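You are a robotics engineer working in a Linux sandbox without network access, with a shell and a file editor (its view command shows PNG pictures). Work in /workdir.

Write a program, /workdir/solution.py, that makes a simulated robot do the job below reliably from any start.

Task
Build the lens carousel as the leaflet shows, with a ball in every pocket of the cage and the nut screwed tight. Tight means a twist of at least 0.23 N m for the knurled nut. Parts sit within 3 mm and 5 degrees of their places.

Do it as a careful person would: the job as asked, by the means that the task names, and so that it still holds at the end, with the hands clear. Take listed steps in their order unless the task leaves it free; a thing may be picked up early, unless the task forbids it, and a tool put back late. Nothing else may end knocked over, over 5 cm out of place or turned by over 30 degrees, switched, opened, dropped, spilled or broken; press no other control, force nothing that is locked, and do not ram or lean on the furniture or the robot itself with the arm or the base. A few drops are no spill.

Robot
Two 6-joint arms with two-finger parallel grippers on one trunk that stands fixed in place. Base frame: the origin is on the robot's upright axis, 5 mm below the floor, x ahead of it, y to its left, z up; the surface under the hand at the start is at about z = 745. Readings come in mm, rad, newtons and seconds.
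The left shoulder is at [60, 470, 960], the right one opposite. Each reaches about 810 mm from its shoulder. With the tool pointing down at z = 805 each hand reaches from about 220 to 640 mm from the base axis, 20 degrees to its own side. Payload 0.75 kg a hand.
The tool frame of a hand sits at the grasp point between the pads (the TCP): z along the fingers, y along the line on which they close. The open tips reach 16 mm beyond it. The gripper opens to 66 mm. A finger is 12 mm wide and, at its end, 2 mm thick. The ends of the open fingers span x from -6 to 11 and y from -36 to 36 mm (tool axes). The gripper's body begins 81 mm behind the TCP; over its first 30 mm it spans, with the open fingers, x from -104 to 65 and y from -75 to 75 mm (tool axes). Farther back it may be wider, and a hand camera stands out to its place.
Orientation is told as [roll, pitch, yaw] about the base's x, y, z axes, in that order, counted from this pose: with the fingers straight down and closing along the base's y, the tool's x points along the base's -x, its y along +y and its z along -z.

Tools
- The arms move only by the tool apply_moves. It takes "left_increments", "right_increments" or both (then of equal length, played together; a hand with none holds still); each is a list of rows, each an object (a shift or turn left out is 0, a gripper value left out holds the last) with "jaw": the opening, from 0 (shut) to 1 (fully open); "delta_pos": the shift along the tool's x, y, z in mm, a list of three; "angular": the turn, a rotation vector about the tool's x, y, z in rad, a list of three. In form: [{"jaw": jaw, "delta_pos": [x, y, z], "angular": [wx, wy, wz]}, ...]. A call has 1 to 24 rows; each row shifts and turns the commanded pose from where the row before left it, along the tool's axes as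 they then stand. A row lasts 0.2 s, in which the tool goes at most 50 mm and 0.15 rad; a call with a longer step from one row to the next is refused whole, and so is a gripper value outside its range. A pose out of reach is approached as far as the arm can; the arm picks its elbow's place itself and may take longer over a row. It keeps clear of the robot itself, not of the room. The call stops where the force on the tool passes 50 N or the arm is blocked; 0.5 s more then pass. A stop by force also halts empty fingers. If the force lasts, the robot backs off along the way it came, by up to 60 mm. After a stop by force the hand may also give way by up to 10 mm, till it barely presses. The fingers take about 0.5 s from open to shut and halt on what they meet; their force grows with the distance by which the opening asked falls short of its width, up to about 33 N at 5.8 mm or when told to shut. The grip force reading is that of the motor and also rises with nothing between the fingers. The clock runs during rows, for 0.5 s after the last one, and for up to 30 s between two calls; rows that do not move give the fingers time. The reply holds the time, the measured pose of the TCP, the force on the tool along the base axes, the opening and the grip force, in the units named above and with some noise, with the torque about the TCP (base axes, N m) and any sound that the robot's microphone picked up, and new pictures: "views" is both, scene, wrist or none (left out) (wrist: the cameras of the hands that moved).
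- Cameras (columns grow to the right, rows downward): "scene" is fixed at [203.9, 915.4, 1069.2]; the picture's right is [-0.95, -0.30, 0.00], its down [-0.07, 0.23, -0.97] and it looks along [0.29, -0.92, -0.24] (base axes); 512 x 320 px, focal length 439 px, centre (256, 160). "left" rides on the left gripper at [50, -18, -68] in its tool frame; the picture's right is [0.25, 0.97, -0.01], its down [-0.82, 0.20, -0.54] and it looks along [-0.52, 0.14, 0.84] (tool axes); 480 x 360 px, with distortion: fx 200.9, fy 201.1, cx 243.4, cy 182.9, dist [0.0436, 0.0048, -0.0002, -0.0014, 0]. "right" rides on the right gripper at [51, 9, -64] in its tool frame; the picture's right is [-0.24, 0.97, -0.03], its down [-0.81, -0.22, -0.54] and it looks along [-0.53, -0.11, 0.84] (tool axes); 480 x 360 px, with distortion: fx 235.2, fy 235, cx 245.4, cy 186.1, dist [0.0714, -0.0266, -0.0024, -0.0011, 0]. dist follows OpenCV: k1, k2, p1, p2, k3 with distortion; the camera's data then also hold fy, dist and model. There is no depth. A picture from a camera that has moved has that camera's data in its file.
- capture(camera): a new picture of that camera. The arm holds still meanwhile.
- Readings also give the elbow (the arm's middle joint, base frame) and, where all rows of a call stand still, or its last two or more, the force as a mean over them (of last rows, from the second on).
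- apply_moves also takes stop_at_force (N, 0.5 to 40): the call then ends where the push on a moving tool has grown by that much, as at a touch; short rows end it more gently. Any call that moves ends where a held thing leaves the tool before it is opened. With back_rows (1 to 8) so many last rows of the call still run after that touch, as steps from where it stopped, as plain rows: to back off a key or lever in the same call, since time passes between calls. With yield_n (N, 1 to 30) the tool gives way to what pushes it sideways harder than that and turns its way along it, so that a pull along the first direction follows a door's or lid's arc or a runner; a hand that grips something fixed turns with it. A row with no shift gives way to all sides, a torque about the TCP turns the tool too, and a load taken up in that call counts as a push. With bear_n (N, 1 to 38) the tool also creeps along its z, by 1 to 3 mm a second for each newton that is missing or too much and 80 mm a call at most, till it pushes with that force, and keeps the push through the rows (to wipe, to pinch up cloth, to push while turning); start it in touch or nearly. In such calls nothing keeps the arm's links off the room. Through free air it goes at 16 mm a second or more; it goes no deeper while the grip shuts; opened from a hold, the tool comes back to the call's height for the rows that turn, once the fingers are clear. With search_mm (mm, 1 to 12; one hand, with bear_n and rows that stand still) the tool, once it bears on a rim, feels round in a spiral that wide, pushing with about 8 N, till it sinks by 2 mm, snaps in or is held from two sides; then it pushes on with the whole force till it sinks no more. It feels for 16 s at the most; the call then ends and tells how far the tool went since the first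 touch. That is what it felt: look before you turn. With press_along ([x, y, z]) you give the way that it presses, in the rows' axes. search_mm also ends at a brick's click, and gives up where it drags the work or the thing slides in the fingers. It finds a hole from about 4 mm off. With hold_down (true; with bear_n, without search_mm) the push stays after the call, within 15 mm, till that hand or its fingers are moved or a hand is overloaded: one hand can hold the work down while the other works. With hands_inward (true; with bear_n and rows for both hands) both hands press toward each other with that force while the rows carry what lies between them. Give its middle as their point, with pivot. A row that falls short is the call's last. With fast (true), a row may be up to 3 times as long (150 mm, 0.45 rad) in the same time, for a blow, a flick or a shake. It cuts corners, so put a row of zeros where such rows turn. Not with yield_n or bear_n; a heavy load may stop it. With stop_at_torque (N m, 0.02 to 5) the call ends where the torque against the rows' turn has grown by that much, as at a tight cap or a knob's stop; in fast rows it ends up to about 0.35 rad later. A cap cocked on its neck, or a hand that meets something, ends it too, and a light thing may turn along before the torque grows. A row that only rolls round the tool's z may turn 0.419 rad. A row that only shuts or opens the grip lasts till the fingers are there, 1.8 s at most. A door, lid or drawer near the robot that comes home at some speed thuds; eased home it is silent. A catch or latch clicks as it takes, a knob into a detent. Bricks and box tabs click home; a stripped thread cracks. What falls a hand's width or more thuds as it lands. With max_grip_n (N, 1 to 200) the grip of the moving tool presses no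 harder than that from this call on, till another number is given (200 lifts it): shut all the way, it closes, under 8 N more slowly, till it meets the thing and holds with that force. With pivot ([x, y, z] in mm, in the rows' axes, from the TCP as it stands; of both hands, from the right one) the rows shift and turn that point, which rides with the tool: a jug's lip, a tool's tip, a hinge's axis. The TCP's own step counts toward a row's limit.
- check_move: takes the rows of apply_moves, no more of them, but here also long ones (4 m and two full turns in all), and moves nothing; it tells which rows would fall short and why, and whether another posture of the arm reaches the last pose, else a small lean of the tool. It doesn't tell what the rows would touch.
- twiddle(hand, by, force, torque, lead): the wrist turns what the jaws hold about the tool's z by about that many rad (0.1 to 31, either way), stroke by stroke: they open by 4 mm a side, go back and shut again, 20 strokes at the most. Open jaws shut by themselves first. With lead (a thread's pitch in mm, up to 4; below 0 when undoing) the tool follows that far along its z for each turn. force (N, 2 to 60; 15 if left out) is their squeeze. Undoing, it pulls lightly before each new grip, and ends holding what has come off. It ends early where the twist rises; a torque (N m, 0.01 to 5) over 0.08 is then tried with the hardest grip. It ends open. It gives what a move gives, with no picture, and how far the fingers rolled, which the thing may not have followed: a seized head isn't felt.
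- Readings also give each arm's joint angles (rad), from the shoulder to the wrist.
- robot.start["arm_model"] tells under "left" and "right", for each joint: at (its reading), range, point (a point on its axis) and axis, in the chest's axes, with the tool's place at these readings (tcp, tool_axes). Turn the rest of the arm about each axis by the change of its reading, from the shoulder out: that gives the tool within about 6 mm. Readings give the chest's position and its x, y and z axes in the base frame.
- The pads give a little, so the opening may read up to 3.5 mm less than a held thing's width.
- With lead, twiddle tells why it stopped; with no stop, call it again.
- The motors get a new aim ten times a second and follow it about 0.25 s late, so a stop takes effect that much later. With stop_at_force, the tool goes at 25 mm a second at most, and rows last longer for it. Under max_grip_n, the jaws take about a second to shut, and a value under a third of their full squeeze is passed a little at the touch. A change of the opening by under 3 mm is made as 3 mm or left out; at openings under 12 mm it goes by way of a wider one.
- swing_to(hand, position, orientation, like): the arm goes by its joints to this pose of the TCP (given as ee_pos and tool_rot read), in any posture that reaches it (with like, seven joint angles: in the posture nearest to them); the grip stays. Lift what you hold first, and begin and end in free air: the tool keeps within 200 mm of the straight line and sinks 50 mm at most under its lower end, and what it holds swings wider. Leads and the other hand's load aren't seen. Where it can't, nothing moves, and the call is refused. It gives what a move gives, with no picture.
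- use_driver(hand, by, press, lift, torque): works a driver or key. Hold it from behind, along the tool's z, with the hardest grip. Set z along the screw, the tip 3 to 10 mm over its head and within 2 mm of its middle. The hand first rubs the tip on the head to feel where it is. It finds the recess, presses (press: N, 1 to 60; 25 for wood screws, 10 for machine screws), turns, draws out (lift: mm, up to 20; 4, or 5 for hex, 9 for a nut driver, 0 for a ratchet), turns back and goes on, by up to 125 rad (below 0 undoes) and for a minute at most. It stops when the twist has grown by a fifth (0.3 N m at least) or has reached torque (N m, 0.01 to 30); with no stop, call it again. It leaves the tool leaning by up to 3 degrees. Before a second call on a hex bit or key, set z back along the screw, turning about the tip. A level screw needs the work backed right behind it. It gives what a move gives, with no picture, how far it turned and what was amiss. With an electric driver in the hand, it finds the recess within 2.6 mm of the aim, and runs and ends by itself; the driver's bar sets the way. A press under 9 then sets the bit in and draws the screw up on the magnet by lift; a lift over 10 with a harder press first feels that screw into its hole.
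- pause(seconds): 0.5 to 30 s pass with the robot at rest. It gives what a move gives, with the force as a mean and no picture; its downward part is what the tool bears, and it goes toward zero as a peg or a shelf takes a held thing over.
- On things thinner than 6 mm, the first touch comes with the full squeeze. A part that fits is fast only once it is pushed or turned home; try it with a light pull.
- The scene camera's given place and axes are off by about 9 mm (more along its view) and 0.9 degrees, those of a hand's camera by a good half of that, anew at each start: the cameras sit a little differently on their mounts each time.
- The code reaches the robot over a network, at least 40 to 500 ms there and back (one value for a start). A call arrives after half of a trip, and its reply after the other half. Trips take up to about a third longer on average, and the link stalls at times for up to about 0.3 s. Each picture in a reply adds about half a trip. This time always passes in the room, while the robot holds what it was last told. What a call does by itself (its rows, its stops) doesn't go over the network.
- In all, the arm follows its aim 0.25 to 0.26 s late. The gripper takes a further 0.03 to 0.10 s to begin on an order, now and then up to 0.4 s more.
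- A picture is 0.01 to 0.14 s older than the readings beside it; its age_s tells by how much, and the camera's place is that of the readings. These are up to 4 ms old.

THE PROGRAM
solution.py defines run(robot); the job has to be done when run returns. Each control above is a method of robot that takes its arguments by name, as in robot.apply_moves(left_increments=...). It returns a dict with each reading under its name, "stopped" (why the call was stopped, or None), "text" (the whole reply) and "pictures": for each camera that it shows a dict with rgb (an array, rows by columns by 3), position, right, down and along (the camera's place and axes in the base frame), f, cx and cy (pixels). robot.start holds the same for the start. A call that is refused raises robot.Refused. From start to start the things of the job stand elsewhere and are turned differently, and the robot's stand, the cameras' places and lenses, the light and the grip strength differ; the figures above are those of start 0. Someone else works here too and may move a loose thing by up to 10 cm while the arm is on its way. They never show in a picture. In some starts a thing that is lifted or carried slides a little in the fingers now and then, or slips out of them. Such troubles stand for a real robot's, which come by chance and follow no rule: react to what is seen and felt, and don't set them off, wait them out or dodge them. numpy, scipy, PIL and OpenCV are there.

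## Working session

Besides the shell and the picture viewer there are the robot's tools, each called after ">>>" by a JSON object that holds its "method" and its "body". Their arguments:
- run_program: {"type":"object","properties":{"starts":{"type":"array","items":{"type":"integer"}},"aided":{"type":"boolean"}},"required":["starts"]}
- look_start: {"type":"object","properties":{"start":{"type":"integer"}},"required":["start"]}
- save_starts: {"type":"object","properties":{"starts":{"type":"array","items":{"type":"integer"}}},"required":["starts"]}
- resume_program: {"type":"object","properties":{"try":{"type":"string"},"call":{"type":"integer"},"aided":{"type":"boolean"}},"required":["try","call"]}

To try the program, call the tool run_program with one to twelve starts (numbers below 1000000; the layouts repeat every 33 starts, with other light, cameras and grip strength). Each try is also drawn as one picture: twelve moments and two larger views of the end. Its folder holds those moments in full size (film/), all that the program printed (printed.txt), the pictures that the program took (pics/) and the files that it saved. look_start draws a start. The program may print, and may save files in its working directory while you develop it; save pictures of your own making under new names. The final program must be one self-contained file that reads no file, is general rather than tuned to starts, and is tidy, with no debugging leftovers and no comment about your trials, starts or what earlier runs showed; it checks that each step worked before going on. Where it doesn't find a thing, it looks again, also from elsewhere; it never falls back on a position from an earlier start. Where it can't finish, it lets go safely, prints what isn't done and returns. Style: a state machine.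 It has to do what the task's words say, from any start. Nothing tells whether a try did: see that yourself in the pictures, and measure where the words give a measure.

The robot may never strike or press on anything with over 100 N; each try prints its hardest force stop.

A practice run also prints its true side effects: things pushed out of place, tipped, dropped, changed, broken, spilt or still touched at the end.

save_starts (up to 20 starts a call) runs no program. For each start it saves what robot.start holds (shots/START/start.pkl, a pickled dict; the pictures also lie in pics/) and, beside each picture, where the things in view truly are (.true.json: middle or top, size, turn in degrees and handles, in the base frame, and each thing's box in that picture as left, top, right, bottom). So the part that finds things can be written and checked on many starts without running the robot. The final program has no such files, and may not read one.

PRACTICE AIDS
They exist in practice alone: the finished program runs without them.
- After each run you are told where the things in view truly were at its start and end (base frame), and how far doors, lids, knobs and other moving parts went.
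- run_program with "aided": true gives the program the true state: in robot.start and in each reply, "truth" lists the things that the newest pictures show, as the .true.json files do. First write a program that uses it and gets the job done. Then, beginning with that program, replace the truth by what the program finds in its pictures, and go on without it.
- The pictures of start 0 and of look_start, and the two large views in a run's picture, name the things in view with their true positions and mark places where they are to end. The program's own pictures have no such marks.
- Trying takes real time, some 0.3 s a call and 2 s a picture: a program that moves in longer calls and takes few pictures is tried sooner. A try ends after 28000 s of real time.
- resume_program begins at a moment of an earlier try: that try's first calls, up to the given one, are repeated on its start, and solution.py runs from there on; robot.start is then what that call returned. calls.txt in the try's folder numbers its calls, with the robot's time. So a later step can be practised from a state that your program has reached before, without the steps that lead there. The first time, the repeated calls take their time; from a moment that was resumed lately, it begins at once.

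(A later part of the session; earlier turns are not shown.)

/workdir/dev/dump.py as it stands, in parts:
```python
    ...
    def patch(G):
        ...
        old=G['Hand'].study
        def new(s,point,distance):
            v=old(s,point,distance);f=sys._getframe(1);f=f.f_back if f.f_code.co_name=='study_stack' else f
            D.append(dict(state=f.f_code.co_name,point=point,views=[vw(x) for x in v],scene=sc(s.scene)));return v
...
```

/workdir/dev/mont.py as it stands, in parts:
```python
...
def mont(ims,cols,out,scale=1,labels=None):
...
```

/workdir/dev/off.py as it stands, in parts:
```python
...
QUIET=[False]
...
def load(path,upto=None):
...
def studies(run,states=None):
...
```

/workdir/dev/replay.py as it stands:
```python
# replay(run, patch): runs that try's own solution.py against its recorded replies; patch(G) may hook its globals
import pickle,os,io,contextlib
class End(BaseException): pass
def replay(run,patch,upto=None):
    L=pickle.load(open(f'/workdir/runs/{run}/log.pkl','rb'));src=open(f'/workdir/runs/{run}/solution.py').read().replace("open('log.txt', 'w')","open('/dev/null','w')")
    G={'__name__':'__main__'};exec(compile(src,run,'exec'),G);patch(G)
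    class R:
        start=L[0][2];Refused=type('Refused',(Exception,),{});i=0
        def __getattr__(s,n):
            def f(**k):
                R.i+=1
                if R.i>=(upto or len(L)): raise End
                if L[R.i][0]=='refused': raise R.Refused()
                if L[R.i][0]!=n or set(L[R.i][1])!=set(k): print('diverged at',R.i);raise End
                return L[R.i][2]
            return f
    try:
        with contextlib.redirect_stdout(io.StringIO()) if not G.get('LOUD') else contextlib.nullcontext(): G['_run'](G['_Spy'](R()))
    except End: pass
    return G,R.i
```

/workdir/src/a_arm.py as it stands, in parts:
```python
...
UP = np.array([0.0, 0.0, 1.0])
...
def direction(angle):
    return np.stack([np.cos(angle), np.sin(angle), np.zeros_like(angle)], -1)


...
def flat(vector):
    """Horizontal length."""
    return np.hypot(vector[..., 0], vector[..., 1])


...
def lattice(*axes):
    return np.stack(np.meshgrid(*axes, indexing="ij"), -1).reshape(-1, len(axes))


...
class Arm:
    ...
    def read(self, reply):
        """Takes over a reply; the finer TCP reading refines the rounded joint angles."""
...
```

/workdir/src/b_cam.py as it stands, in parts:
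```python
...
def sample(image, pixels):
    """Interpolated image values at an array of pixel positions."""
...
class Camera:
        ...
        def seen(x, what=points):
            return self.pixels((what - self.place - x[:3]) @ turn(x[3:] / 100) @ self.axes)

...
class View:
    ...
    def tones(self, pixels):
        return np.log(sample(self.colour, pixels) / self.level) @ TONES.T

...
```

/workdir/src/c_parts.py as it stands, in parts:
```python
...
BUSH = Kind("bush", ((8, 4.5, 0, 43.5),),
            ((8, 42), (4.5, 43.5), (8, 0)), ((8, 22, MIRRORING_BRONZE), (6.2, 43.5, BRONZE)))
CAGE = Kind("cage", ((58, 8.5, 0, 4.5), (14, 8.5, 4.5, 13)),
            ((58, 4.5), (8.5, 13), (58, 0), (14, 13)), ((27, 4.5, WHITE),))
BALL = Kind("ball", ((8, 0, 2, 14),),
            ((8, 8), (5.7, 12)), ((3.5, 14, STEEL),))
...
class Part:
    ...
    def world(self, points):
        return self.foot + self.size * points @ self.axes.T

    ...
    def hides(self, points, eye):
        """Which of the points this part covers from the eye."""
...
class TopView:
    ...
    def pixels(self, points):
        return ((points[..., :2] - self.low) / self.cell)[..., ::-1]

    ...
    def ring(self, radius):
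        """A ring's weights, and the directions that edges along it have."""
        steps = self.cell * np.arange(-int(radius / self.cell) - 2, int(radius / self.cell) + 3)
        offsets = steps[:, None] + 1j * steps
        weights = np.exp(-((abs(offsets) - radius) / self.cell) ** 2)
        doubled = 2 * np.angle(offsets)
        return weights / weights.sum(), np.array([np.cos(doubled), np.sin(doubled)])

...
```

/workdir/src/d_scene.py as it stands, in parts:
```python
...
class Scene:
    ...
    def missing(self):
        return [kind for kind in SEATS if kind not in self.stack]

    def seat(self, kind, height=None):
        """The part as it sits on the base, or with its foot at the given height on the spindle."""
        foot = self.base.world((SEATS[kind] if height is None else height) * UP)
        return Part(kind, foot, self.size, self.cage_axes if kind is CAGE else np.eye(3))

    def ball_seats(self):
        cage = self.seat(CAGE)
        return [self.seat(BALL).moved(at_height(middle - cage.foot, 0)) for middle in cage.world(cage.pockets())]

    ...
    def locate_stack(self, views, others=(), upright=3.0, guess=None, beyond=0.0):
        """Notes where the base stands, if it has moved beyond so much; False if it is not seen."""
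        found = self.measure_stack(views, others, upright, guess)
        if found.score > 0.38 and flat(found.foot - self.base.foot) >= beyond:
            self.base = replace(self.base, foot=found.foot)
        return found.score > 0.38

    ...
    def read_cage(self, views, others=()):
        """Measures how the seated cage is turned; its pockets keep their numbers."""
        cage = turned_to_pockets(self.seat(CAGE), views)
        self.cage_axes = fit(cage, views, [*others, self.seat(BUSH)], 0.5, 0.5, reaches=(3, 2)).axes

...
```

```bash
cd /workdir && for s in 34 35 37 45 36; do echo "--- $s"; grep '!!\|tighten \|real\|extra\|stop ' runs/021_start$s/log.txt | cut -c1-150 | tail -32; done
```

```text
--- 34
== tighten left [] 923.0 615
  tighten 2.81 0.26 [424.4  74.3 818.3] [2.3, -3.3, 18.8]
  tighten 2.76 0.39 [424.2  74.8 817. ] [1.5, -2.1, 18.2]
real 1196.99 cpu 41.37
--- 35
!! TROUBLE the left hand is held up
== tighten left [] 833.5 655
  tighten 2.83 0.49 [421.3  59.5 805.5] [1.9, -3.3, 24.9]
real 976.22 cpu 42.55
--- 37
!! TROUBLE the ball is not in the fingers
== tighten left [] 1254.0 842
  tighten 2.83 0.51 [376.   15.  812.8] [-0.6, -1.1, 17.1]
real 1401.0 cpu 64.75
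--- 45
   stop right stopped in row 3 (right hand): the held thing left the tool; the commanded pose is now the measured one
!! TROUBLE stopped in row 3 (right hand): the held thing left the tool; the commanded pose is now the measured one
== tighten left [] 945.7 703
  tighten 2.83 0.52 [428.7  70.3 820.2] [0.8, -1.7, 18.5]
real 1076.8 cpu 46.52
--- 36
!! TROUBLE the ball is not in the fingers
   stop left stopped in row 5 (left hand): the held thing left the tool; the commanded pose is now the measured one
!! TROUBLE stopped in row 5 (left hand): the held thing left the tool; the commanded pose is now the measured one
   stop left stopped in row 5 (left hand): the held thing left the tool; the commanded pose is now the measured one
!! TROUBLE stopped in row 5 (left hand): the held thing left the tool; the commanded pose is now the measured one
   stop left stopped in row 5 (left hand): the held thing left the tool; the commanded pose is now the measured one
!! TROUBLE stopped in row 5 (left hand): the held thing left the tool; the commanded pose is now the measured one
   stop left stopped in row 5 (left hand): the held thing left the tool; the commanded pose is now the measured one
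!! TROUBLE stopped in row 5 (left hand): the held thing left the tool; the commanded pose is now the measured one
real 2488.41 cpu 100.75
```

```bash
cd /workdir && grep -v '^   mv\|^   pic' runs/021_start36/log.txt | cut -c1-200 > tmp/l36.txt; n=$(grep -n '== take .* nut' tmp/l36.txt | head -1 | cut -d: -f1); sed -n "$n,+100p" tmp/l36.txt | grep -v '  roll'; grep -n '!!' -B3 tmp/l36.txt | cut -c1-160 | head -40
```

```text
== take right nut 839.9 524
  close nut [ 319.  -393.8  758.1] d [-0.6 -0.7  0.5] 0.0 0.75 lead 0.86 [(332, -390, 758, 0, -60)]
  plan 0.24 [148.5  16.  100. ]
  grip nut -2.59 e [-0.5 -0.8 -0.4]
  load nut [-0.1  0.4 -0. ] at [ 0.9 -0.   4.5] tilt 0.38 score 0.58 [ 318.7 -394.1  789.4] [(332, -390, 789, 0, -60)]
== thread_on right nut 859.1 535
  load nut [ 0.1  0.  -0.1] at [1.  0.  4.4] tilt 1.18 score 0.59 [381.6  26.2 851.8] [(387, 31, 850, 1, -88)]
  stack [384.   29.2 748.9] moved [-0.4 -0.7  0. ] 0.7 [(390, 33, 748, 0, -70)]
  touch [-4.8  2.8  0.7]
  past nut 0 [ 0.  -0.5 -5.3] [(390, 33, 831, 0, -88)] [(390, 33, 748, 0, -70)]
== inspect right nut 878.4 549
  stack [384.2  30.  748.9] moved [0.2 0.8 0. ] 0.67 [(390, 33, 748, 0, -70)]
  seat? nut [1.3 0.  2.5] 0.0 0.66 1.0 [(390, 33, 829, 0, -75)]
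== fetch_base right [] 884.8 554
== screw right [] 884.8 554
== inspect left [] 793.4 555
  stack [383.6  28.3 748.1] moved [-0.6 -1.7 -0.8] 0.43 [(390, 33, 748, 0, -70)]
  seat? nut [ 0.6 -1.2  3.3] 0.0 0.71 1.0 [(390, 33, 829, 0, -75)]
== fetch_base left [] 896.6 559
== screw left [] 896.6 559
   stop left stopped in row 5 (left hand): the held thing left the tool; the commanded pose is now the measured one
!! TROUBLE stopped in row 5 (left hand): the held thing left the tool; the commanded pose is now the measured one
== recover left [] 1018.6 636
== inspect left [] 1021.1 638
  stack [388.1  22.6 748.4] moved [ 4.5 -5.7  0.3] 0.6 [(394, 28, 748, 0, -74)]
  seat? nut [ 0.8 -0.7 -5.9] 0.0 0.6 1.0 [(394, 28, 821, 0, 1)]
== fetch_base left [] 1028.5 643
== screw left [] 1028.5 643
   stop left stopped in row 5 (left hand): the held thing left the tool; the commanded pose is now the measured one
!! TROUBLE stopped in row 5 (left hand): the held thing left the tool; the commanded pose is now the measured one
== recover left [] 1047.3 657
== inspect left [] 1049.8 659
  stack [389.8  24.8 748.3] moved [ 1.7  2.2 -0.1] 0.59 [(395, 30, 748, 0, -77)]
  seat? nut [ 1.1 -1.6 -7.2] 0.0 0.63 1.0 [(395, 30, 821, 0, -1)]
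== fetch_base left nut 1057.5 664
== choose left nut 1057.5 664
== search left nut 1057.5 664
  search [389.8  24.8 757.3] [] [(395, 30, 821, 0, -1)]
  search [269.8  24.8 757.3] [] [(395, 30, 821, 0, -1)]
  search [509.8  24.8 757.3] [] [(395, 30, 821, 0, -1)]
  search [ 389.8 -125.2  757.3] [] [(395, 30, 821, 0, -1)]
  search [389.8 174.8 757.3] [] [(395, 30, 821, 0, -1)]
  search [ 269.8 -125.2  757.3] [] [(395, 30, 821, 0, -1)]
  search [269.8 174.8 757.3] [] [(395, 30, 821, 0, -1)]
  search [ 509.8 -125.2  757.3] [] [(395, 30, 821, 0, -1)]
  search [509.8 174.8 757.3] [] [(395, 30, 821, 0, -1)]
  search [629.8  24.8 757.3] [] [(395, 30, 821, 0, -1)]
  search [ 629.8 -125.2  757.3] [] [(395, 30, 821, 0, -1)]
  search [629.8 174.8 757.3] [] [(395, 30, 821, 0, -1)]
  search [ 389.8 -275.2  757.3] [] [(395, 30, 821, 0, -1)]
  search [389.8 324.8 757.3] [] [(395, 30, 821, 0, -1)]
  search [ 269.8 -275.2  757.3] [] [(395, 30, 821, 0, -1)]
  search [269.8 324.8 757.3] [] [(395, 30, 821, 0, -1)]
  search [ 509.8 -275.2  757.3] [] [(395, 30, 821, 0, -1)]
  search [509.8 324.8 757.3] [] [(395, 30, 821, 0, -1)]
  search [ 629.8 -275.2  757.3] [] [(395, 30, 821, 0, -1)]
  search [629.8 324.8 757.3] [] [(395, 30, 821, 0, -1)]
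  search [749.8 174.8 757.3] [] [(395, 30, 821, 0, -1)]
== survey left nut 1267.2 768
  stack [389.5  25.1 748.8] moved [-0.3  0.3  0.5] 0.71 [(395, 30, 748, 0, -77)]
  found nut []
== inspect left nut 1344.2 806
  stack [389.9  24.8 748.3] moved [ 0.4 -0.3 -0.4] 0.58 [(395, 30, 748, 0, -77)]
  seat? nut [ 1.  -1.4 -6.4] 0.0 0.68 1.0 [(395, 30, 821, 0, -1)]
== fetch_base left [] 1352.9 810
== screw left [] 1352.9 810
   stop left stopped in row 5 (left hand): the held thing left the tool; the commanded pose is now the measured one
!! TROUBLE stopped in row 5 (left hand): the held thing left the tool; the commanded pose is now the measured one
== recover left [] 1371.2 823
== inspect left [] 1373.7 825
  stack [397.7  19.1 749.2] moved [ 7.8 -5.7  0.8] 0.58 [(404, 25, 748, 0, -76)]
  seat? nut [ 1.1 -0.7 -8. ] 0.0 0.59 1.0 [(404, 25, 821, 0, -8)]
== fetch_base left nut 1381.1 830
  shift [-10.   5.   0.] [593.0, 554.0]
  grip platter -2.59 e [ 1.1 -0.6  0.4]
== inspect left nut 1392.8 838
  stack [396.4  20.3 748.5] moved [ 0.9 -1.2 -0.6] 0.53 [(403, 25, 748, 0, -76)]
  seat? nut [ 1.8 -1.9 -8.4] 0.0 0.56 1.0 [(403, 25, 821, 0, -8)]
== fetch_base left nut 1399.0 843
  shift [-5.  5.  0.] [596.0, 555.0]
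  grip platter -3.19 e [ 0.5 -0.2  0.2]
== inspect left nut 1410.8 851
197-  close ball [615.6 214.  757.7] d [ 7.8 -3.  -2.4] 0.0 0.3 lead 0.15 [(624, 217, 748, 0, -67)]
198-  plan 0.13 [ 36.8  16.  100. ]
199-  grip ball -16.74 e [ 1.3 -2.5  2. ]
200:!! TROUBLE the ball is not in the fingers
--
327-  roll -2.85 0.05 [383.6  28.4 824.6] [-0.4, 1.9, -0.2]
328-  roll 0.95 0.01 [380.7  29.1 825.6] [-0.8, 1.0, 2.7]
329-   stop left stopped in row 5 (left hand): the held thing left the tool; the commanded pose is now the measured one
330:!! TROUBLE stopped in row 5 (left hand): the held thing left the tool; the commanded pose is now the measured one
--
335-== fetch_base left [] 1028.5 643
336-== screw left [] 1028.5 643
337-   stop left stopped in row 5 (left hand): the held thing left the tool; the commanded pose is now the measured one
338:!! TROUBLE stopped in row 5 (left hand): the held thing left the tool; the commanded pose is now the measured one
--
373-== fetch_base left [] 1352.9 810
374-== screw left [] 1352.9 810
375-   stop left stopped in row 5 (left hand): the held thing left the tool; the commanded pose is now the measured one
376:!! TROUBLE stopped in row 5 (left hand): the held thing left the tool; the commanded pose is now the measured one
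--
399-== fetch_base left [] 1435.0 869
400-== screw left [] 1435.0 869
401-   stop left stopped in row 5 (left hand): the held thing left the tool; the commanded pose is now the measured one
402:!! TROUBLE stopped in row 5 (left hand): the held thing left the tool; the commanded pose is now the measured one
```

```bash
cd /workdir && cat tmp/j.py; python tmp/j.py 021_start36 left 626-637; python tmp/j.py 021_start36 left 650-658; for s in 34 35 37 45; do grep '  roll' runs/021_start$s/log.txt | tail -3; grep 'seat? nut' runs/021_start$s/log.txt | tail -3 ; grep '  stack' runs/021_start$s/log.txt | tail -2;  done | cut -c1-140
```

```text
import pickle,sys,numpy as np
np.set_printoptions(precision=3,suppress=True,linewidth=200)
L=pickle.load(open(f'runs/{sys.argv[1]}/log.pkl','rb'));s=sys.argv[2]
for a in sys.argv[3:]:
  a,b=map(int,a.split('-'))
  for i in range(a,b):
    n,k,o=L[i];r=k.get(s+'_increments',[])
    print(i,len(r),np.round(sum((np.array(x.get('delta_pos',[0,0,0])) for x in r),np.zeros(3))),round(o['time'],1),np.array(o[s+'_joint angles'])[[0,1,3,4,5,6]],o[s+'_ee_pos'],o[s+'_force'],o[s+'_ft_torque'],o[s+'_grip_width'])
626 1 [0. 0. 0.] 1004.0 [ 0.948  0.805  1.052 -0.047  1.269 -2.854] [387.4, 30.2, 840.6] [0.1, -1.1, -1.8] [-0.02, 0.0, 0.02] 45.2
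627 14 [0. 0. 0.] 1007.7 [ 0.948  0.805  1.052 -0.047  1.267  2.843] [387.4, 29.6, 840.6] [1.6, -1.7, -1.0] [0.07, 0.0, 0.01] 45.2
628 1 [0. 0. 0.] 1009.0 [ 0.946  0.805  1.052 -0.047  1.265  2.847] [388.3, 29.8, 840.8] [0.7, 0.0, 0.3] [0.13, -0.22, -0.05] 31.3
629 1 [-6.  2. 18.] 1010.1 [ 0.946  0.805  1.052 -0.047  1.265  2.845] [388.3, 29.9, 840.8] [-0.7, -0.7, 3.1] [0.13, -0.18, 0.05] 31.3
630 5 [0. 0. 0.] 1011.9 [ 0.948  0.805  1.052 -0.051  1.269  0.955] [387.9, 30.4, 840.3] [-1.5, 1.9, 2.2] [-0.29, -0.08, 0.08] 31.3
631 1 [0. 0. 0.] 1013.0 [ 0.948  0.805  1.052 -0.051  1.269  0.948] [387.9, 30.4, 840.3] [-1.2, 1.7, 2.3] [-0.26, -0.09, 0.09] 31.3
632 1 [0. 0. 0.] 1014.0 [ 0.948  0.805  1.052 -0.051  1.269  0.948] [387.9, 30.4, 840.3] [-0.4, 1.1, 2.5] [-0.28, -0.08, 0.07] 31.3
633 1 [0. 0. 0.] 1015.1 [ 0.948  0.805  1.052 -0.051  1.269  0.946] [387.9, 30.4, 840.3] [-1.1, 1.4, 2.6] [-0.29, -0.14, 0.08] 31.3
634 1 [0. 0. 0.] 1016.2 [ 0.948  0.805  1.052 -0.051  1.269  0.946] [387.9, 30.4, 840.3] [-0.8, 1.0, 2.7] [-0.32, -0.1, 0.01] 31.3
635 5 [0. 0. 0.] 1018.6 [ 0.916  0.806  1.056 -0.063  1.286 -0.949] [400.8, 45.9, 838.9] [0.7, 0.2, 1.9] [0.0, -0.04, 0.0] 0.0
636 1 [0. 0. 0.] 1019.9 [ 0.916  0.806  1.056 -0.063  1.286 -0.948] [400.7, 45.8, 838.8] [-0.6, 0.9, -0.5] [0.05, 0.0, -0.01] 11.9
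650 1 [  1.  -0. -14.] 1039.4 [ 0.946  0.859  0.97  -0.051  1.3    2.847] [394.3, 22.8, 834.5] [4.8, -6.0, -1.9] [0.03, -0.05, 0.0] 44.9
651 1 [-0. -0. -2.] 1040.5 [ 0.946  0.857  0.97  -0.049  1.3    2.84 ] [394.2, 22.1, 835.7] [3.8, -5.9, -1.4] [0.02, -0.05, 0.02] 44.9
652 1 [-1. -1. -1.] 1041.6 [ 0.946  0.852  0.977 -0.047  1.299  2.841] [393.3, 22.7, 836.6] [2.6, -3.5, -2.1] [-0.05, -0.08, -0.02] 44.9
653 1 [-0. -1. -1.] 1042.6 [ 0.946  0.852  0.977 -0.051  1.299  2.848] [393.9, 23.0, 837.0] [3.0, -3.9, -1.9] [-0.07, 0.01, 0.01] 44.9
654 1 [0. 0. 0.] 1044.0 [ 0.948  0.852  0.977 -0.051  1.299  2.848] [393.6, 22.9, 837.0] [4.3, -5.0, -0.9] [-0.06, 0.13, 0.03] 30.9
655 1 [-1.  2.  4.] 1045.0 [ 0.946  0.846  0.988 -0.049  1.288  2.845] [393.6, 23.0, 837.0] [4.1, -6.1, 0.7] [0.19, 0.06, 0.07] 30.9
656 5 [0. 0. 0.] 1047.3 [ 0.981  0.843  0.991 -0.03   1.304  0.976] [372.7, 12.9, 837.2] [2.4, -3.2, 1.1] [0.09, 0.02, 0.0] 0.0
657 1 [0. 0. 0.] 1048.5 [ 0.984  0.843  0.991 -0.028  1.304  0.981] [371.2, 11.4, 837.2] [1.6, -1.9, 0.7] [0.02, 0.04, -0.01] 11.9
  roll 0.96 0.02 [420.   76.  820.4] [-1.1, 0.4, -0.1]
  roll -0.94 0.04 [421.   77.1 819.7] [0.4, -0.6, -0.2]
  roll -2.81 0.33 [424.1  76.7 819.7] [0.4, 1.7, 2.2]
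  seat? nut [0.8 0.5 4. ] 0.0 0.68 0.86 []
  seat? nut [ 0.1 -0.4  5. ] 0.0 0.74 1.0 []
  seat? nut [ 0.4  0.3 -4.3] 0.0 0.71 1.0 []
  stack [427.3  68.9 740.7] moved [-0.5 -0.1 -0.4] 0.47 [(431, 71, 743, 0, -33)]
  stack [424.   75.9 740.1] moved [-3.3  7.  -0.6] 0.56 [(428, 79, 743, 0, -117)]
  roll 0.95 0.04 [420.2  62.8 809.9] [1.8, -3.5, 0.1]
  roll -0.95 0.05 [418.9  63.1 809.3] [-0.9, -0.6, 0.7]
  roll -2.79 0.62 [420.2  62.7 808.7] [0.6, -1.7, 3.6]
  seat? nut [-1.4 -0.1  3.1] 0.0 0.69 0.46 [(421, 59, 812, 0, -146)]
  seat? nut [-1.1  0.   2.9] 0.0 0.73 1.0 [(421, 59, 812, 0, -146)]
  seat? nut [ 1.1 -1.1 -5.9] 0.0 0.72 1.0 [(416, 63, 805, 0, 69)]
  stack [425.5  58.7 730.8] moved [-0.   0.7 -1.3] 0.47 [(421, 59, 731, 0, -74)]
  stack [419.3  62.7 730.9] moved [-6.2  4.   0.1] 0.59 [(416, 63, 731, 0, -77)]
  roll 0.96 0.03 [370.9  18.4 816.1] [-3.4, 6.8, 5.3]
  roll -0.94 0.02 [375.8  21.8 815.7] [-1.9, 5.3, 1.5]
  roll -2.8 0.34 [377.8  16.3 815.4] [-1.0, -0.5, -0.3]
  seat? nut [0.2 1.1 4.4] 0.0 0.72 1.0 []
  seat? nut [ 0.9 -0.   4. ] 0.0 0.69 1.0 []
  seat? nut [ 1.4 -0.3 -5.8] 0.0 0.62 1.0 []
  stack [373.3  18.  742.7] moved [-0.5  0.   1.2] 0.41 [(368, 21, 741, 0, -87)]
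  stack [373.8  17.7 742.8] moved [ 0.5 -0.3  0. ] 0.55 [(369, 20, 741, 0, -87)]
  roll -0.94 0.02 [424.4  66.8 819.8] [0.5, -1.4, 0.3]
  roll -2.85 0.04 [425.4  65.3 819.3] [1.6, -2.4, 9.5]
  roll 1.0 0.46 [426.4  72.  819. ] [2.5, -2.5, 7.4]
  seat? nut [0.5 1.4 2.3] 0.0 0.64 0.59 []
  seat? nut [0.4 0.2 2.3] 0.0 0.75 1.0 []
  seat? nut [-0.  -0.2 -3.4] 0.0 0.74 1.0 []
  stack [430.6  59.7 746.3] moved [-0.2 -0.6  0. ] 0.46 [(429, 64, 745, 0, -162)]
  stack [427.9  72.  745. ] moved [-2.6 12.3 -1.3] 0.51 [(426, 76, 745, 0, 139)]
```

```bash
cd /workdir; grep -v '^   mv\|^   pic\|== fetch\|== choose\|costs' runs/021_start41/log.txt | cut -c1-170 > tmp/l41.txt; n=$(grep -n '== thread_on .* cage' tmp/l41.txt | head -1 | cut -d: -f1); sed -n "$n,+85p" tmp/l41.txt
```

```text
== thread_on right cage 264.5 175
  load cage [0. 0. 0.] at [9.4 0.2 3.6] tilt 1.27 score 0.74 [310.1 190.6 854.3] [(308, 193, 852, 1, 105)]
  stack [308.2 191.  750.3] moved [-1.1 -0.8 -0. ] 0.65 [(308, 193, 750, 0, -85)]
  past cage 0 [ 0.4 -0.1 -7.1] [(308, 194, 824, 0, 105)] [(308, 193, 750, 0, -85)]
  past cage 0 [-0.2 -0.9 -7.4] [(308, 193, 806, 0, 105)] [(308, 193, 750, 0, -85)]
  lowered True [1.1 0.5 4.3]
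== inspect right cage 283.5 190
  stack [309.7 191.7 750.1] moved [ 0.4 -0.1 -0.3] 0.74 [(308, 193, 750, 0, -85)]
  seat? cage [0.5 0.3 1.5] 0.26 0.83 1.0 [(308, 194, 772, 0, 105)]
  pockets 3 9 17 13 5 3 5 5 3
== inspect left ball 271.5 196
  stack [309.2 190.2 749.8] moved [-0.4 -1.5 -0.2] 0.77 [(308, 193, 750, 0, -85)]
  pockets 2 4 2 1 2 2 2 2 2
== take left ball 301.2 200
  close ball [280.9 370.9 756.9] d [ 1.4 -0.6 -0.2] 0.0 0.33 lead 0.29 [(277, 374, 758, 0, 45)]
  plan 0.07 [ 17.7   0.  100. ]
  grip ball -1.72 e [-0.9  0.1 -0.6]
  load ball [-0.2 -0.7  0.1] at [-1.1 -1.   3.6] tilt 0.58 score 0.41 [283.8 370.  789.9] [(285, 508, 758, 0, 17)]
== drop_in left ball 316.5 212
  load ball [-0.9 -0.  -0.2] at [-2.  -1.   3.4] tilt 0.18 score 0.19 [336.2 153.7 801.2] [(285, 508, 758, 0, 17)]
  stack [309.1 190.1 749.8] moved [-0.1 -0.2 -0. ] 0.58 [(308, 193, 750, 0, -85)]
== inspect left ball 328.4 220
  stack [309.  190.2 749.9] moved [-0.1  0.1  0.1] 0.78 [(308, 193, 750, 0, -85)]
  pockets 2 4 2 2 2 2 2 2 9*
== take left ball 333.9 225
  close ball [293.7 433.2 758.3] d [1.3 0.  0.4] 0.0 0.55 lead 0.22 [(290, 435, 758, 0, -6)]
  plan 0.04 [ 24.3   0.  100. ]
  grip ball -1.72 e [-0.3 -0.2 -0.5]
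  load ball [ 0.2 -0.2  0.2] at [-0.1 -0.   3.7] tilt 0.65 score 0.57 [294.5 431.9 791.1] [(285, 508, 758, 0, 17)]
== drop_in left ball 348.5 236
  load ball [-0.1  1.1 -0.4] at [-0.1  1.   3.4] tilt 0.2 score 0.35 [334.6 155.7 800.5] [(285, 508, 758, 0, 17)]
  stack [309.1 190.1 749.9] moved [ 0.1 -0.1  0. ] 0.63 [(308, 193, 750, 0, -85)]
== inspect left ball 363.7 247
  stack [308.7 190.1 749.6] moved [-0.4  0.  -0.3] 0.75 [(308, 193, 750, 0, -85)]
  pockets 3 3 2 2 2 2 2 2 10*
== take left ball 369.1 252
  close ball [288.9 507.3 757. ] d [ 1.1  1.4 -0.9] 0.0 0.46 lead 0.19 [(285, 508, 758, 0, 17)]
  plan 0.06 [ 16.1   0.  100. ]
  grip ball -1.72 e [2.3 0.5 2.2]
  load ball [-0.3  0.3 -0.1] at [2.1 0.1 6.1] tilt 0.25 score 0.59 [286.7 506.5 786.9] [(283, 508, 788, 0, 16)]
== drop_in left ball 385.5 266
  load ball [-0.1  1.3 -0.3] at [2.1 1.4 5.9] tilt 1.3 score 0.34 [334.  155.9 800.1] [(331, 159, 802, 1, -42)]
  stack [308.8 190.2 749.7] moved [0.1 0.1 0.1] 0.66 [(308, 193, 750, 0, -85)]
== inspect left ball 401.5 277
  stack [308.5 190.3 749.7] moved [-0.3  0.1 -0. ] 0.78 [(308, 193, 750, 0, -85)]
  pockets 2 2 3 2 2 2 2 2 12*
== take left ball 407.0 282
  close ball [284.4 472.  754.9] d [ 2.9  1.8 -2.9] 0.0 0.44 lead 0.19 [(279, 472, 758, 0, 0)]
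  plan 0.02 [ 40.8   0.  100. ]
  grip ball -1.72 e [ 0.3 -0.8  0.7]
  load ball [ 0.7 -0.3  0.3] at [0.7 0.5 5.2] tilt 0.51 score 0.53 [286.1 473.3 785.1] [(476, 162, 758, 44, 106)]
== drop_in left ball 421.8 294
  load ball [ 0.2  1.4 -0.4] at [0.9 1.9 4.8] tilt 0.32 score 0.33 [334.4 154.2 801.4] [(476, 162, 758, 44, 106)]
  stack [308.6 190.2 749.9] moved [ 0.1 -0.1  0.2] 0.67 [(308, 193, 750, 0, -85)]
== inspect left ball 434.5 302
  stack [308.5 190.1 749.6] moved [-0.1 -0.2 -0.3] 0.76 [(308, 193, 750, 0, -85)]
  pockets 2 2 3 2 2 2 2 2 11*
== search left ball 440.2 307
  search [398.4 503.  758.6] [([361.0, 368.0, 762.0], 0.61), ([471.0, 545.0, 752.0], 0.46), ([482.0, 521.0, 750.0], 0.35), ([494.0, 438.0, 744.0], 0.14), ([486.0, 438.0, 
== take left ball 445.4 311
  close ball [361.4 368.8 762.5] d [-0.1  0.4  0.9] 0.0 0.47 lead 0.61 [(359, 372, 771, 38, -87)]
  plan 0.08 [ 27.5   0.  100. ]
  grip ball -1.52 e [ 0.2 -0.2 -1.2]
  load ball [-0.4  0.4 -0.2] at [-0.3  0.6  2.8] tilt 0.32 score 0.5 [361.8 369.7 796. ] [(476, 162, 758, 44, 106)]
== drop_in left ball 459.1 322
  load ball [-0.1  0.5 -0.1] at [-0.5  1.2  2.7] tilt 0.58 score 0.29 [334.2 154.8 799.6] [(476, 162, 758, 44, 106)]
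  stack [308.8 190.2 749.7] moved [0.2 0.2 0.1] 0.64 [(308, 193, 750, 0, -85)]
== inspect left ball 470.4 330
  stack [308.8 190.2 749.8] moved [ 0. -0.  0.] 0.76 [(308, 193, 750, 0, -85)]
  pockets 2 3 2 1 2 2 2 2 10*
== take left ball 475.7 335
  close ball [469.5 541.6 749.8] d [-1.7 -2.9 -2.3] 0.0 0.0 lead 0.46 [(501, 462, 766, 4, -168)]
== take left ball 482.2 340
  close ball [474.9 519.5 754.1] d [-7.5 -1.5  4.5] 0.0 0.0 lead 0.35 [(501, 462, 766, 4, -168)]
== take left ball 487.1 345
  close ball [486.4 444.5 746.5] d [-7.6  6.2  2.3] 0.0 0.01 lead 0.14 [(475, 442, 766, 28, -1)]
== take left ball 493.1 351
  close ball [478.7 439.7 759.2] d [-7.4  1.3  6.5] 0.0 0.51 lead 0.13 [(475, 442, 766, 28, -1)]
  plan 0.39 [ 92.7   8.  100. ]
  grip ball -1.72 e [-1.   0.1 -1.1]
  load ball [-0.1  0.7 -0.1] at [ 0.2 -0.2  3.4] tilt 0.06 score 0.41 [478.  439.1 790. ] [(476, 162, 758, 44, 106)]
== drop_in left ball 506.7 362
  load ball [-0.3  0.2 -0.2] at [-0.2  0.   3.2] tilt 4.63 score 0.27 [335.9 157.2 802. ] [(476, 162, 758, 44, 106)]
  stack [308.6 190.3 749.8] moved [-0.2  0.   0. ] 0.66 [(308, 193, 750, 0, -85)]
== inspect left ball 520.3 371
  stack [308.5 190.1 749.8] moved [-0.1 -0.2 -0. ] 0.75 [(308, 193, 750, 0, -85)]
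```

```bash
cd /workdir && sed -i 's/def new(s,point,distance):/def new(s,point,distance,*a):/; s/v=old(s,point,distance);/v=old(s,point,distance,*a);/' dev/dump.py && (OMP_NUM_THREADS=1 python dev/dump.py 021_start41 021_start34 021_start35 021_start33 & OMP_NUM_THREADS=1 python dev/dump.py 021_start36 021_start37 021_start45; wait); ls -la tmp/st_*; cat dev/mont.py
```

```text
021_start41 1684 173
021_start36 1713 222
021_start34 648 41
021_start37 869 84
021_start35 683 46
021_start45 732 51
021_start33 749 136
-rw-r--r-- 1 agent agent  94894223 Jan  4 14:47 tmp/st_020_start33.pkl
-rw-r--r-- 1 agent agent 136510353 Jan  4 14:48 tmp/st_020_start35.pkl
-rw-r--r-- 1 agent agent  59446074 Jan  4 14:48 tmp/st_020_start37.pkl
-rw-r--r-- 1 agent agent 245811494 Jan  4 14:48 tmp/st_020_start41.pkl
-rw-r--r-- 1 agent agent 108434682 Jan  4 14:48 tmp/st_020_start44.pkl
-rw-r--r-- 1 agent agent 190781015 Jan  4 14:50 tmp/st_020_start45.pkl
-rw-r--r-- 1 agent agent 150164918 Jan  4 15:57 tmp/st_021_start33.pkl
-rw-r--r-- 1 agent agent  51108649 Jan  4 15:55 tmp/st_021_start34.pkl
-rw-r--r-- 1 agent agent  56302765 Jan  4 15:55 tmp/st_021_start35.pkl
-rw-r--r-- 1 agent agent 272768914 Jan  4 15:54 tmp/st_021_start36.pkl
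-rw-r--r-- 1 agent agent  95930533 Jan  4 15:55 tmp/st_021_start37.pkl
-rw-r--r-- 1 agent agent 188723334 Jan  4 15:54 tmp/st_021_start41.pkl
-rw-r--r-- 1 agent agent  61535011 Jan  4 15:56 tmp/st_021_start45.pkl
import cv2,sys,numpy as np
def mont(ims,cols,out,scale=1,labels=None):
    ims=[cv2.imread(i) if isinstance(i,str) else i for i in ims]
    if scale!=1: ims=[cv2.resize(i,None,fx=scale,fy=scale,interpolation=cv2.INTER_CUBIC if scale>1 else cv2.INTER_AREA) for i in ims]
    h=max(i.shape[0] for i in ims);w=max(i.shape[1] for i in ims)
    rows=(len(ims)+cols-1)//cols
    M=np.zeros((rows*h,cols*w,3),np.uint8)
    for k,i in enumerate(ims):
        i=i.copy()
        if i.ndim==2: i=cv2.cvtColor(i,cv2.COLOR_GRAY2BGR)
        if labels: cv2.putText(i,str(labels[k]),(3,14),0,0.5,(0,255,255),1)
        M[k//cols*h:k//cols*h+i.shape[0],k%cols*w:k%cols*w+i.shape[1]]=i
    cv2.imwrite(out,M)
if __name__=='__main__':
    fs=sys.argv[4:]
    mont(fs,int(sys.argv[2]),sys.argv[1],float(sys.argv[3]),[f.split('/')[-1][:-4] for f in fs])
```

```bash
cd /workdir && cat > tmp/pk.py <<'E'
exec(open('dev/off.py').read());QUIET[0]=True
D=[]
for f in sorted(glob.glob('tmp/st_*.pkl')):
    run=f[7:-4];n=0
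    for d in studies(run,['inspect']):
        s=d.scene
        if CAGE not in s.stack and s.missing[0] is not CAGE or BALL in s.stack or 'cage' not in d.T or 'base' not in d.T: continue
        if flat(d.T['cage'][0]-d.T['base'][0])>3: continue
        if CAGE not in s.stack: s.stack.append(CAGE)
        if not s.locate_stack(d.views): continue
        n+=1
        if n>16: break
        s.read_cage(d.views);c=d.T['cage'][0]
        lab=[any(flat(t[:2]-c[:2]-(b.foot-s.base.foot)[:2])<7 for t in d.T.get('ball',[])) for b in s.ball_seats()]
        P=[]
        for b in s.ball_seats():
            row=[]
            for v in d.views:
                sight=(v.eye-b.foot)/np.linalg.norm(v.eye-b.foot);r=np.cross(UP,sight);r/=np.linalg.norm(r);dn=np.cross(r,sight)
                g=lattice(*[np.linspace(-12,12,41)]*2);pts=b.world(7*UP)+b.size*g@np.array([dn,r]);px=v.pixels(pts);inner=(abs(g)<=6).all(1)
                ok=sample(v.clear,px[inner]).all() and not any(o.hides(pts[inner]+8*sight,v.eye).any() for o in [s.base,s.seat(BUSH)])
                row.append((sample(v.rgb,px).reshape(41,41,3),v.tones(px).reshape(41,41,3),ok,sight[2]))
            P.append(row)
        D.append(dict(run=run,side=d.views[0].side,lab=lab,bel=s.filled.copy(),P=P))
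    print(run,n,flush=True)
pickle.dump(D,open('tmp/pk.pkl','wb'))
E
OMP_NUM_THREADS=1 python tmp/pk.py; cat > tmp/pk2.py <<'E'
exec(open('dev/off.py').read())
D=pickle.load(open('tmp/pk.pkl','rb'));ims=[];seen=set()
for d in sorted(D,key=lambda d:(d['run'],d['side'],abs(sum(d['lab'])-4))):
    if (d['run'],d['side']) in seen: continue
    seen.add((d['run'],d['side']));print(d['run'],d['side'],np.array(d['lab'],int))
    for k in (0,1):
        for p in d['P']: ims.append(np.ascontiguousarray(p[k][0][...,::-1]))
mont(ims,18,'tmp/m.png',1.6)
E
python tmp/pk2.py
```

```text
020_start33 17
020_start35 11
020_start37 11
020_start41 0
020_start44 12
020_start45 11
021_start33 0
021_start34 10
021_start35 11
021_start36 12
021_start37 12
021_start41 17
021_start45 11
020_start33 left [1 0 0 0 0 0 1 1 1]
020_start33 right [0 0 0 0 0 0 0 0 0]
020_start35 left [1 0 0 0 0 0 1 1 1]
020_start35 right [0 0 0 0 0 0 0 0 0]
020_start37 left [1 0 0 0 0 0 1 1 1]
020_start37 right [0 0 0 0 0 0 0 0 0]
020_start44 left [1 1 0 0 0 0 0 1 1]
020_start44 right [0 0 0 0 0 0 0 0 0]
020_start45 left [1 0 0 0 0 0 1 1 1]
020_start45 right [0 0 0 0 0 0 0 0 0]
021_start34 left [1 1 0 0 0 0 0 1 1]
021_start35 left [1 0 0 0 0 0 1 1 1]
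021_start35 right [0 0 0 0 0 0 0 0 0]
021_start36 left [1 0 0 0 0 0 1 1 1]
021_start36 right [0 0 0 0 0 0 0 0 0]
021_start37 left [1 0 0 0 0 0 1 1 1]
021_start37 right [0 0 0 0 0 0 0 0 0]
021_start41 left [1 0 0 0 0 0 0 0 1]
021_start41 right [0 0 0 0 0 0 0 0 0]
021_start45 left [1 0 0 0 0 0 1 1 1]
021_start45 right [0 0 0 0 0 0 0 0 0]
```

View /workdir/tmp/m.png

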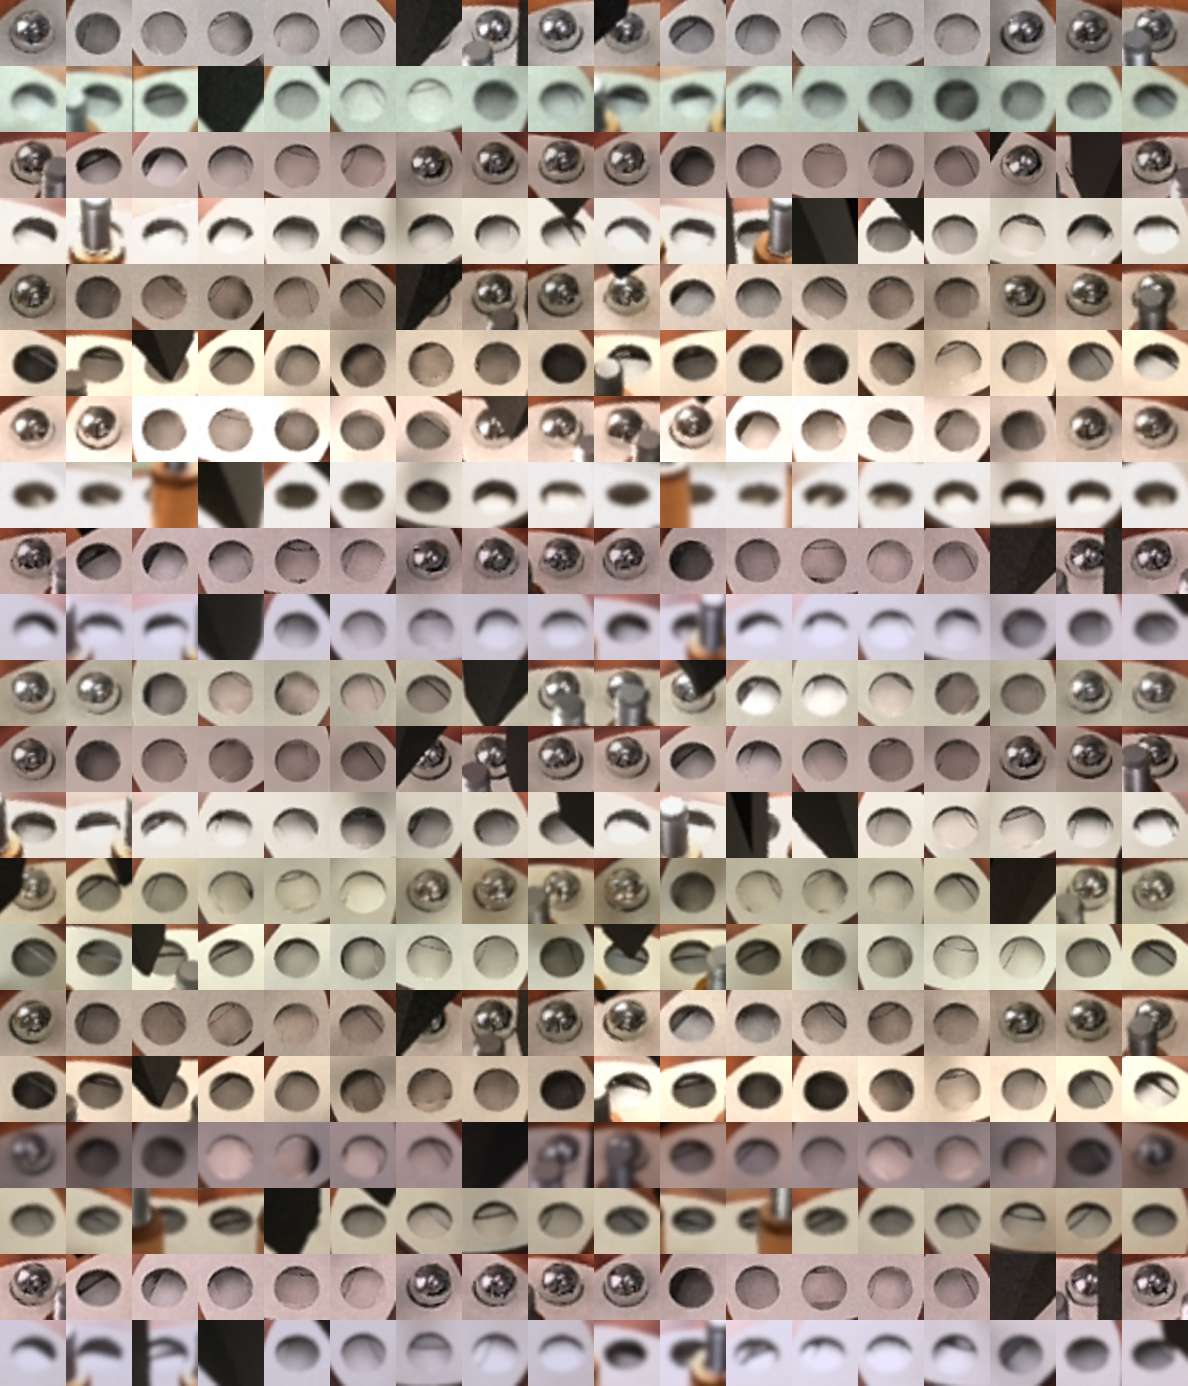

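```bash
cd /workdir && cat > tmp/pk3.py <<'E'
exec(open('dev/off.py').read())
D=pickle.load(open('tmp/pk.pkl','rb'))
g=lattice(*[np.linspace(-12,12,41)]*2).reshape(41,41,2);R=flat(g)
def at(I,p): return sample(I,(p[...,::-1]/0.6+20))
g11=lattice(*[np.linspace(-6,6,11)]*2)
def lap(I): return np.median(abs(cv2.Laplacian(at(I,g11).reshape(11,11),-1).ravel()[flat(g11)<4.4]))
dirs=direction(np.arange(8)*np.pi/4)[:,:2]
def peak(I,rc=4.4,L=(1.5,3,4.5)):
    c=g11[flat(g11)<rc]+[-0.8,0];ring=at(I,c[:,None,None]+np.array(L)[:,None,None]*dirs)
    return (at(I,c)-ring.min(1).max(1)).max()
def hess(I,d=2.4,q=80):
    c=g11[flat(g11)<4.4]+[-0.8,0];r=at(I,c[:,None]+d*dirs);s=r[:,:4]+r[:,4:]-2*at(I,c)[:,None]
    return np.percentile(abs(s).min(1),q)
def side(I,d=2.4,q=70):
    c=g11[flat(g11)<3.7]+[-0.8,0];s=at(I,c+[0,d])+at(I,c-[0,d])-2*at(I,c)
    return np.percentile(abs(s),q)
F=dict(lap=lap,peak=peak,peak3=lambda I:peak(I,3.2,(1.5,3,4)),hess=hess,side=side,side3=lambda I:side(I,3.2))
for blur in (0,2):
  print('blur',blur)
  for key in sorted({(d['side'],d['run']) for d in D}):
    out=[]
    for n,f in F.items():
        v={0:[],1:[]}
        for d in D:
            if (d['side'],d['run'])!=key: continue
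            for p,l,b in zip(d['P'],d['lab'],d['bel']):
                x=[f(cv2.GaussianBlur(t[...,0],(0,0),blur) if blur and key!=('left','021_start41') else np.ascontiguousarray(t[...,0])) for _,t,ok,_ in p if ok]
                if x and (l or not b): v[int(l)].append(np.mean(x))
        out.append(f"{n} {int(100*max(v[0])):3d}/{int(100*min(v[1])) if v[1] else 0:3d}")
    print(key[0][0],key[1][-2:],' | '.join(out))
E
python tmp/pk3.py
```

```text
blur 0
l 33 lap   6/ 21 | peak   5/ 26 | peak3   4/ -2 | hess  11/ 30 | side  17/ 50 | side3  21/ 49
l 35 lap  14/ 22 | peak   5/  6 | peak3   2/  0 | hess  16/ 26 | side  22/ 38 | side3  35/ 41
l 37 lap  13/ 17 | peak   5/  8 | peak3   4/  3 | hess  15/ 25 | side  16/ 45 | side3  29/ 53
l 44 lap  10/ 21 | peak   5/  1 | peak3   3/ -2 | hess  15/ 21 | side  16/ 38 | side3  29/ 45
l 45 lap  10/ 21 | peak   5/ 27 | peak3   3/  5 | hess  10/ 26 | side  14/ 40 | side3  28/ 46
l 34 lap   8/ 16 | peak   3/ 19 | peak3   2/ -1 | hess  15/ 22 | side  21/ 36 | side3  34/ 35
l 35 lap   7/ 22 | peak   4/ 27 | peak3   3/  1 | hess  16/ 24 | side  25/ 42 | side3  35/ 49
l 36 lap   7/ 17 | peak   4/ 16 | peak3   3/ 16 | hess  10/ 17 | side  16/ 39 | side3  21/ 45
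l 37 lap  10/ 24 | peak   6/  7 | peak3   3/  2 | hess  13/ 22 | side  21/ 41 | side3  30/ 47
l 41 lap   5/  9 | peak  10/  0 | peak3   9/ -2 | hess  11/ 12 | side  15/ 24 | side3  26/ 27
l 45 lap   8/ 25 | peak   8/ 28 | peak3   5/  9 | hess  12/ 28 | side  22/ 41 | side3  34/ 48
r 33 lap  22/  0 | peak   3/  0 | peak3   1/  0 | hess  19/  0 | side  18/  0 | side3  29/  0
r 35 lap  29/  0 | peak   2/  0 | peak3   1/  0 | hess  23/  0 | side  25/  0 | side3  42/  0
r 37 lap   7/  0 | peak   8/  0 | peak3   6/  0 | hess  17/  0 | side  20/  0 | side3  31/  0
r 44 lap  27/  0 | peak  -1/  0 | peak3  -7/  0 | hess  26/  0 | side  26/  0 | side3  42/  0
r 45 lap  15/  0 | peak   1/  0 | peak3   0/  0 | hess  19/  0 | side  20/  0 | side3  34/  0
r 35 lap  20/  0 | peak   0/  0 | peak3   0/  0 | hess  24/  0 | side  29/  0 | side3  36/  0
r 36 lap  12/  0 | peak  10/  0 | peak3   8/  0 | hess  15/  0 | side  21/  0 | side3  28/  0
r 37 lap  13/  0 | peak   8/  0 | peak3   8/  0 | hess  22/  0 | side  26/  0 | side3  37/  0
r 41 lap  12/  0 | peak   6/  0 | peak3   6/  0 | hess  18/  0 | side  13/  0 | side3  21/  0
r 45 lap  13/  0 | peak   1/  0 | peak3   0/  0 | hess  18/  0 | side  17/  0 | side3  31/  0
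blur 2
l 33 lap   4/  7 | peak   1/  3 | peak3   1/ -9 | hess  10/ 13 | side  11/ 18 | side3  19/ 24
l 35 lap   6/  9 | peak   0/ -7 | peak3   0/-10 | hess  12/  9 | side  13/ 12 | side3  22/ 17
l 37 lap   5/  6 | peak   2/ -5 | peak3   1/ -6 | hess  11/ 10 | side  12/ 18 | side3  19/ 20
l 44 lap   5/  7 | peak   3/ -8 | peak3   2/-11 | hess  16/ 13 | side  12/ 15 | side3  22/ 23
l 45 lap   4/  9 | peak   2/ -1 | peak3   1/ -9 | hess   9/ 13 | side  11/ 15 | side3  19/ 20
l 34 lap   5/  6 | peak   2/  3 | peak3   0/-11 | hess  15/  9 | side  14/ 11 | side3  24/ 15
l 35 lap   6/  8 | peak   2/  3 | peak3   2/ -9 | hess  13/ 10 | side  12/ 14 | side3  21/ 17
l 36 lap   4/  5 | peak   2/  4 | peak3   1/  0 | hess   8/  6 | side  10/ 13 | side3  17/ 15
l 37 lap   6/  7 | peak   2/ -4 | peak3   0/ -6 | hess  11/ 10 | side  14/ 16 | side3  22/ 23
l 41 lap   5/  9 | peak  10/  0 | peak3   9/ -2 | hess  11/ 12 | side  15/ 24 | side3  26/ 27
l 45 lap   5/  8 | peak   3/  2 | peak3   2/-10 | hess  10/ 13 | side  12/ 15 | side3  19/ 16
r 33 lap  13/  0 | peak   0/  0 | peak3   0/  0 | hess  16/  0 | side  14/  0 | side3  26/  0
r 35 lap  16/  0 | peak   0/  0 | peak3  -3/  0 | hess  16/  0 | side  14/  0 | side3  27/  0
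r 37 lap   6/  0 | peak   2/  0 | peak3   1/  0 | hess  16/  0 | side  12/  0 | side3  21/  0
r 44 lap  16/  0 | peak  -5/  0 | peak3 -10/  0 | hess  17/  0 | side  17/  0 | side3  29/  0
r 45 lap  10/  0 | peak   1/  0 | peak3  -1/  0 | hess  13/  0 | side  13/  0 | side3  22/  0
r 35 lap  11/  0 | peak   1/  0 | peak3  -1/  0 | hess  14/  0 | side  13/  0 | side3  21/  0
r 36 lap   3/  0 | peak   3/  0 | peak3   3/  0 | hess   7/  0 | side  10/  0 | side3  16/  0
r 37 lap   6/  0 | peak   1/  0 | peak3   1/  0 | hess  15/  0 | side  13/  0 | side3  20/  0
r 41 lap   6/  0 | peak  -1/  0 | peak3  -1/  0 | hess  13/  0 | side   8/  0 | side3  17/  0
r 45 lap   9/  0 | peak   1/  0 | peak3   0/  0 | hess  13/  0 | side  13/  0 | side3  23/  0
```

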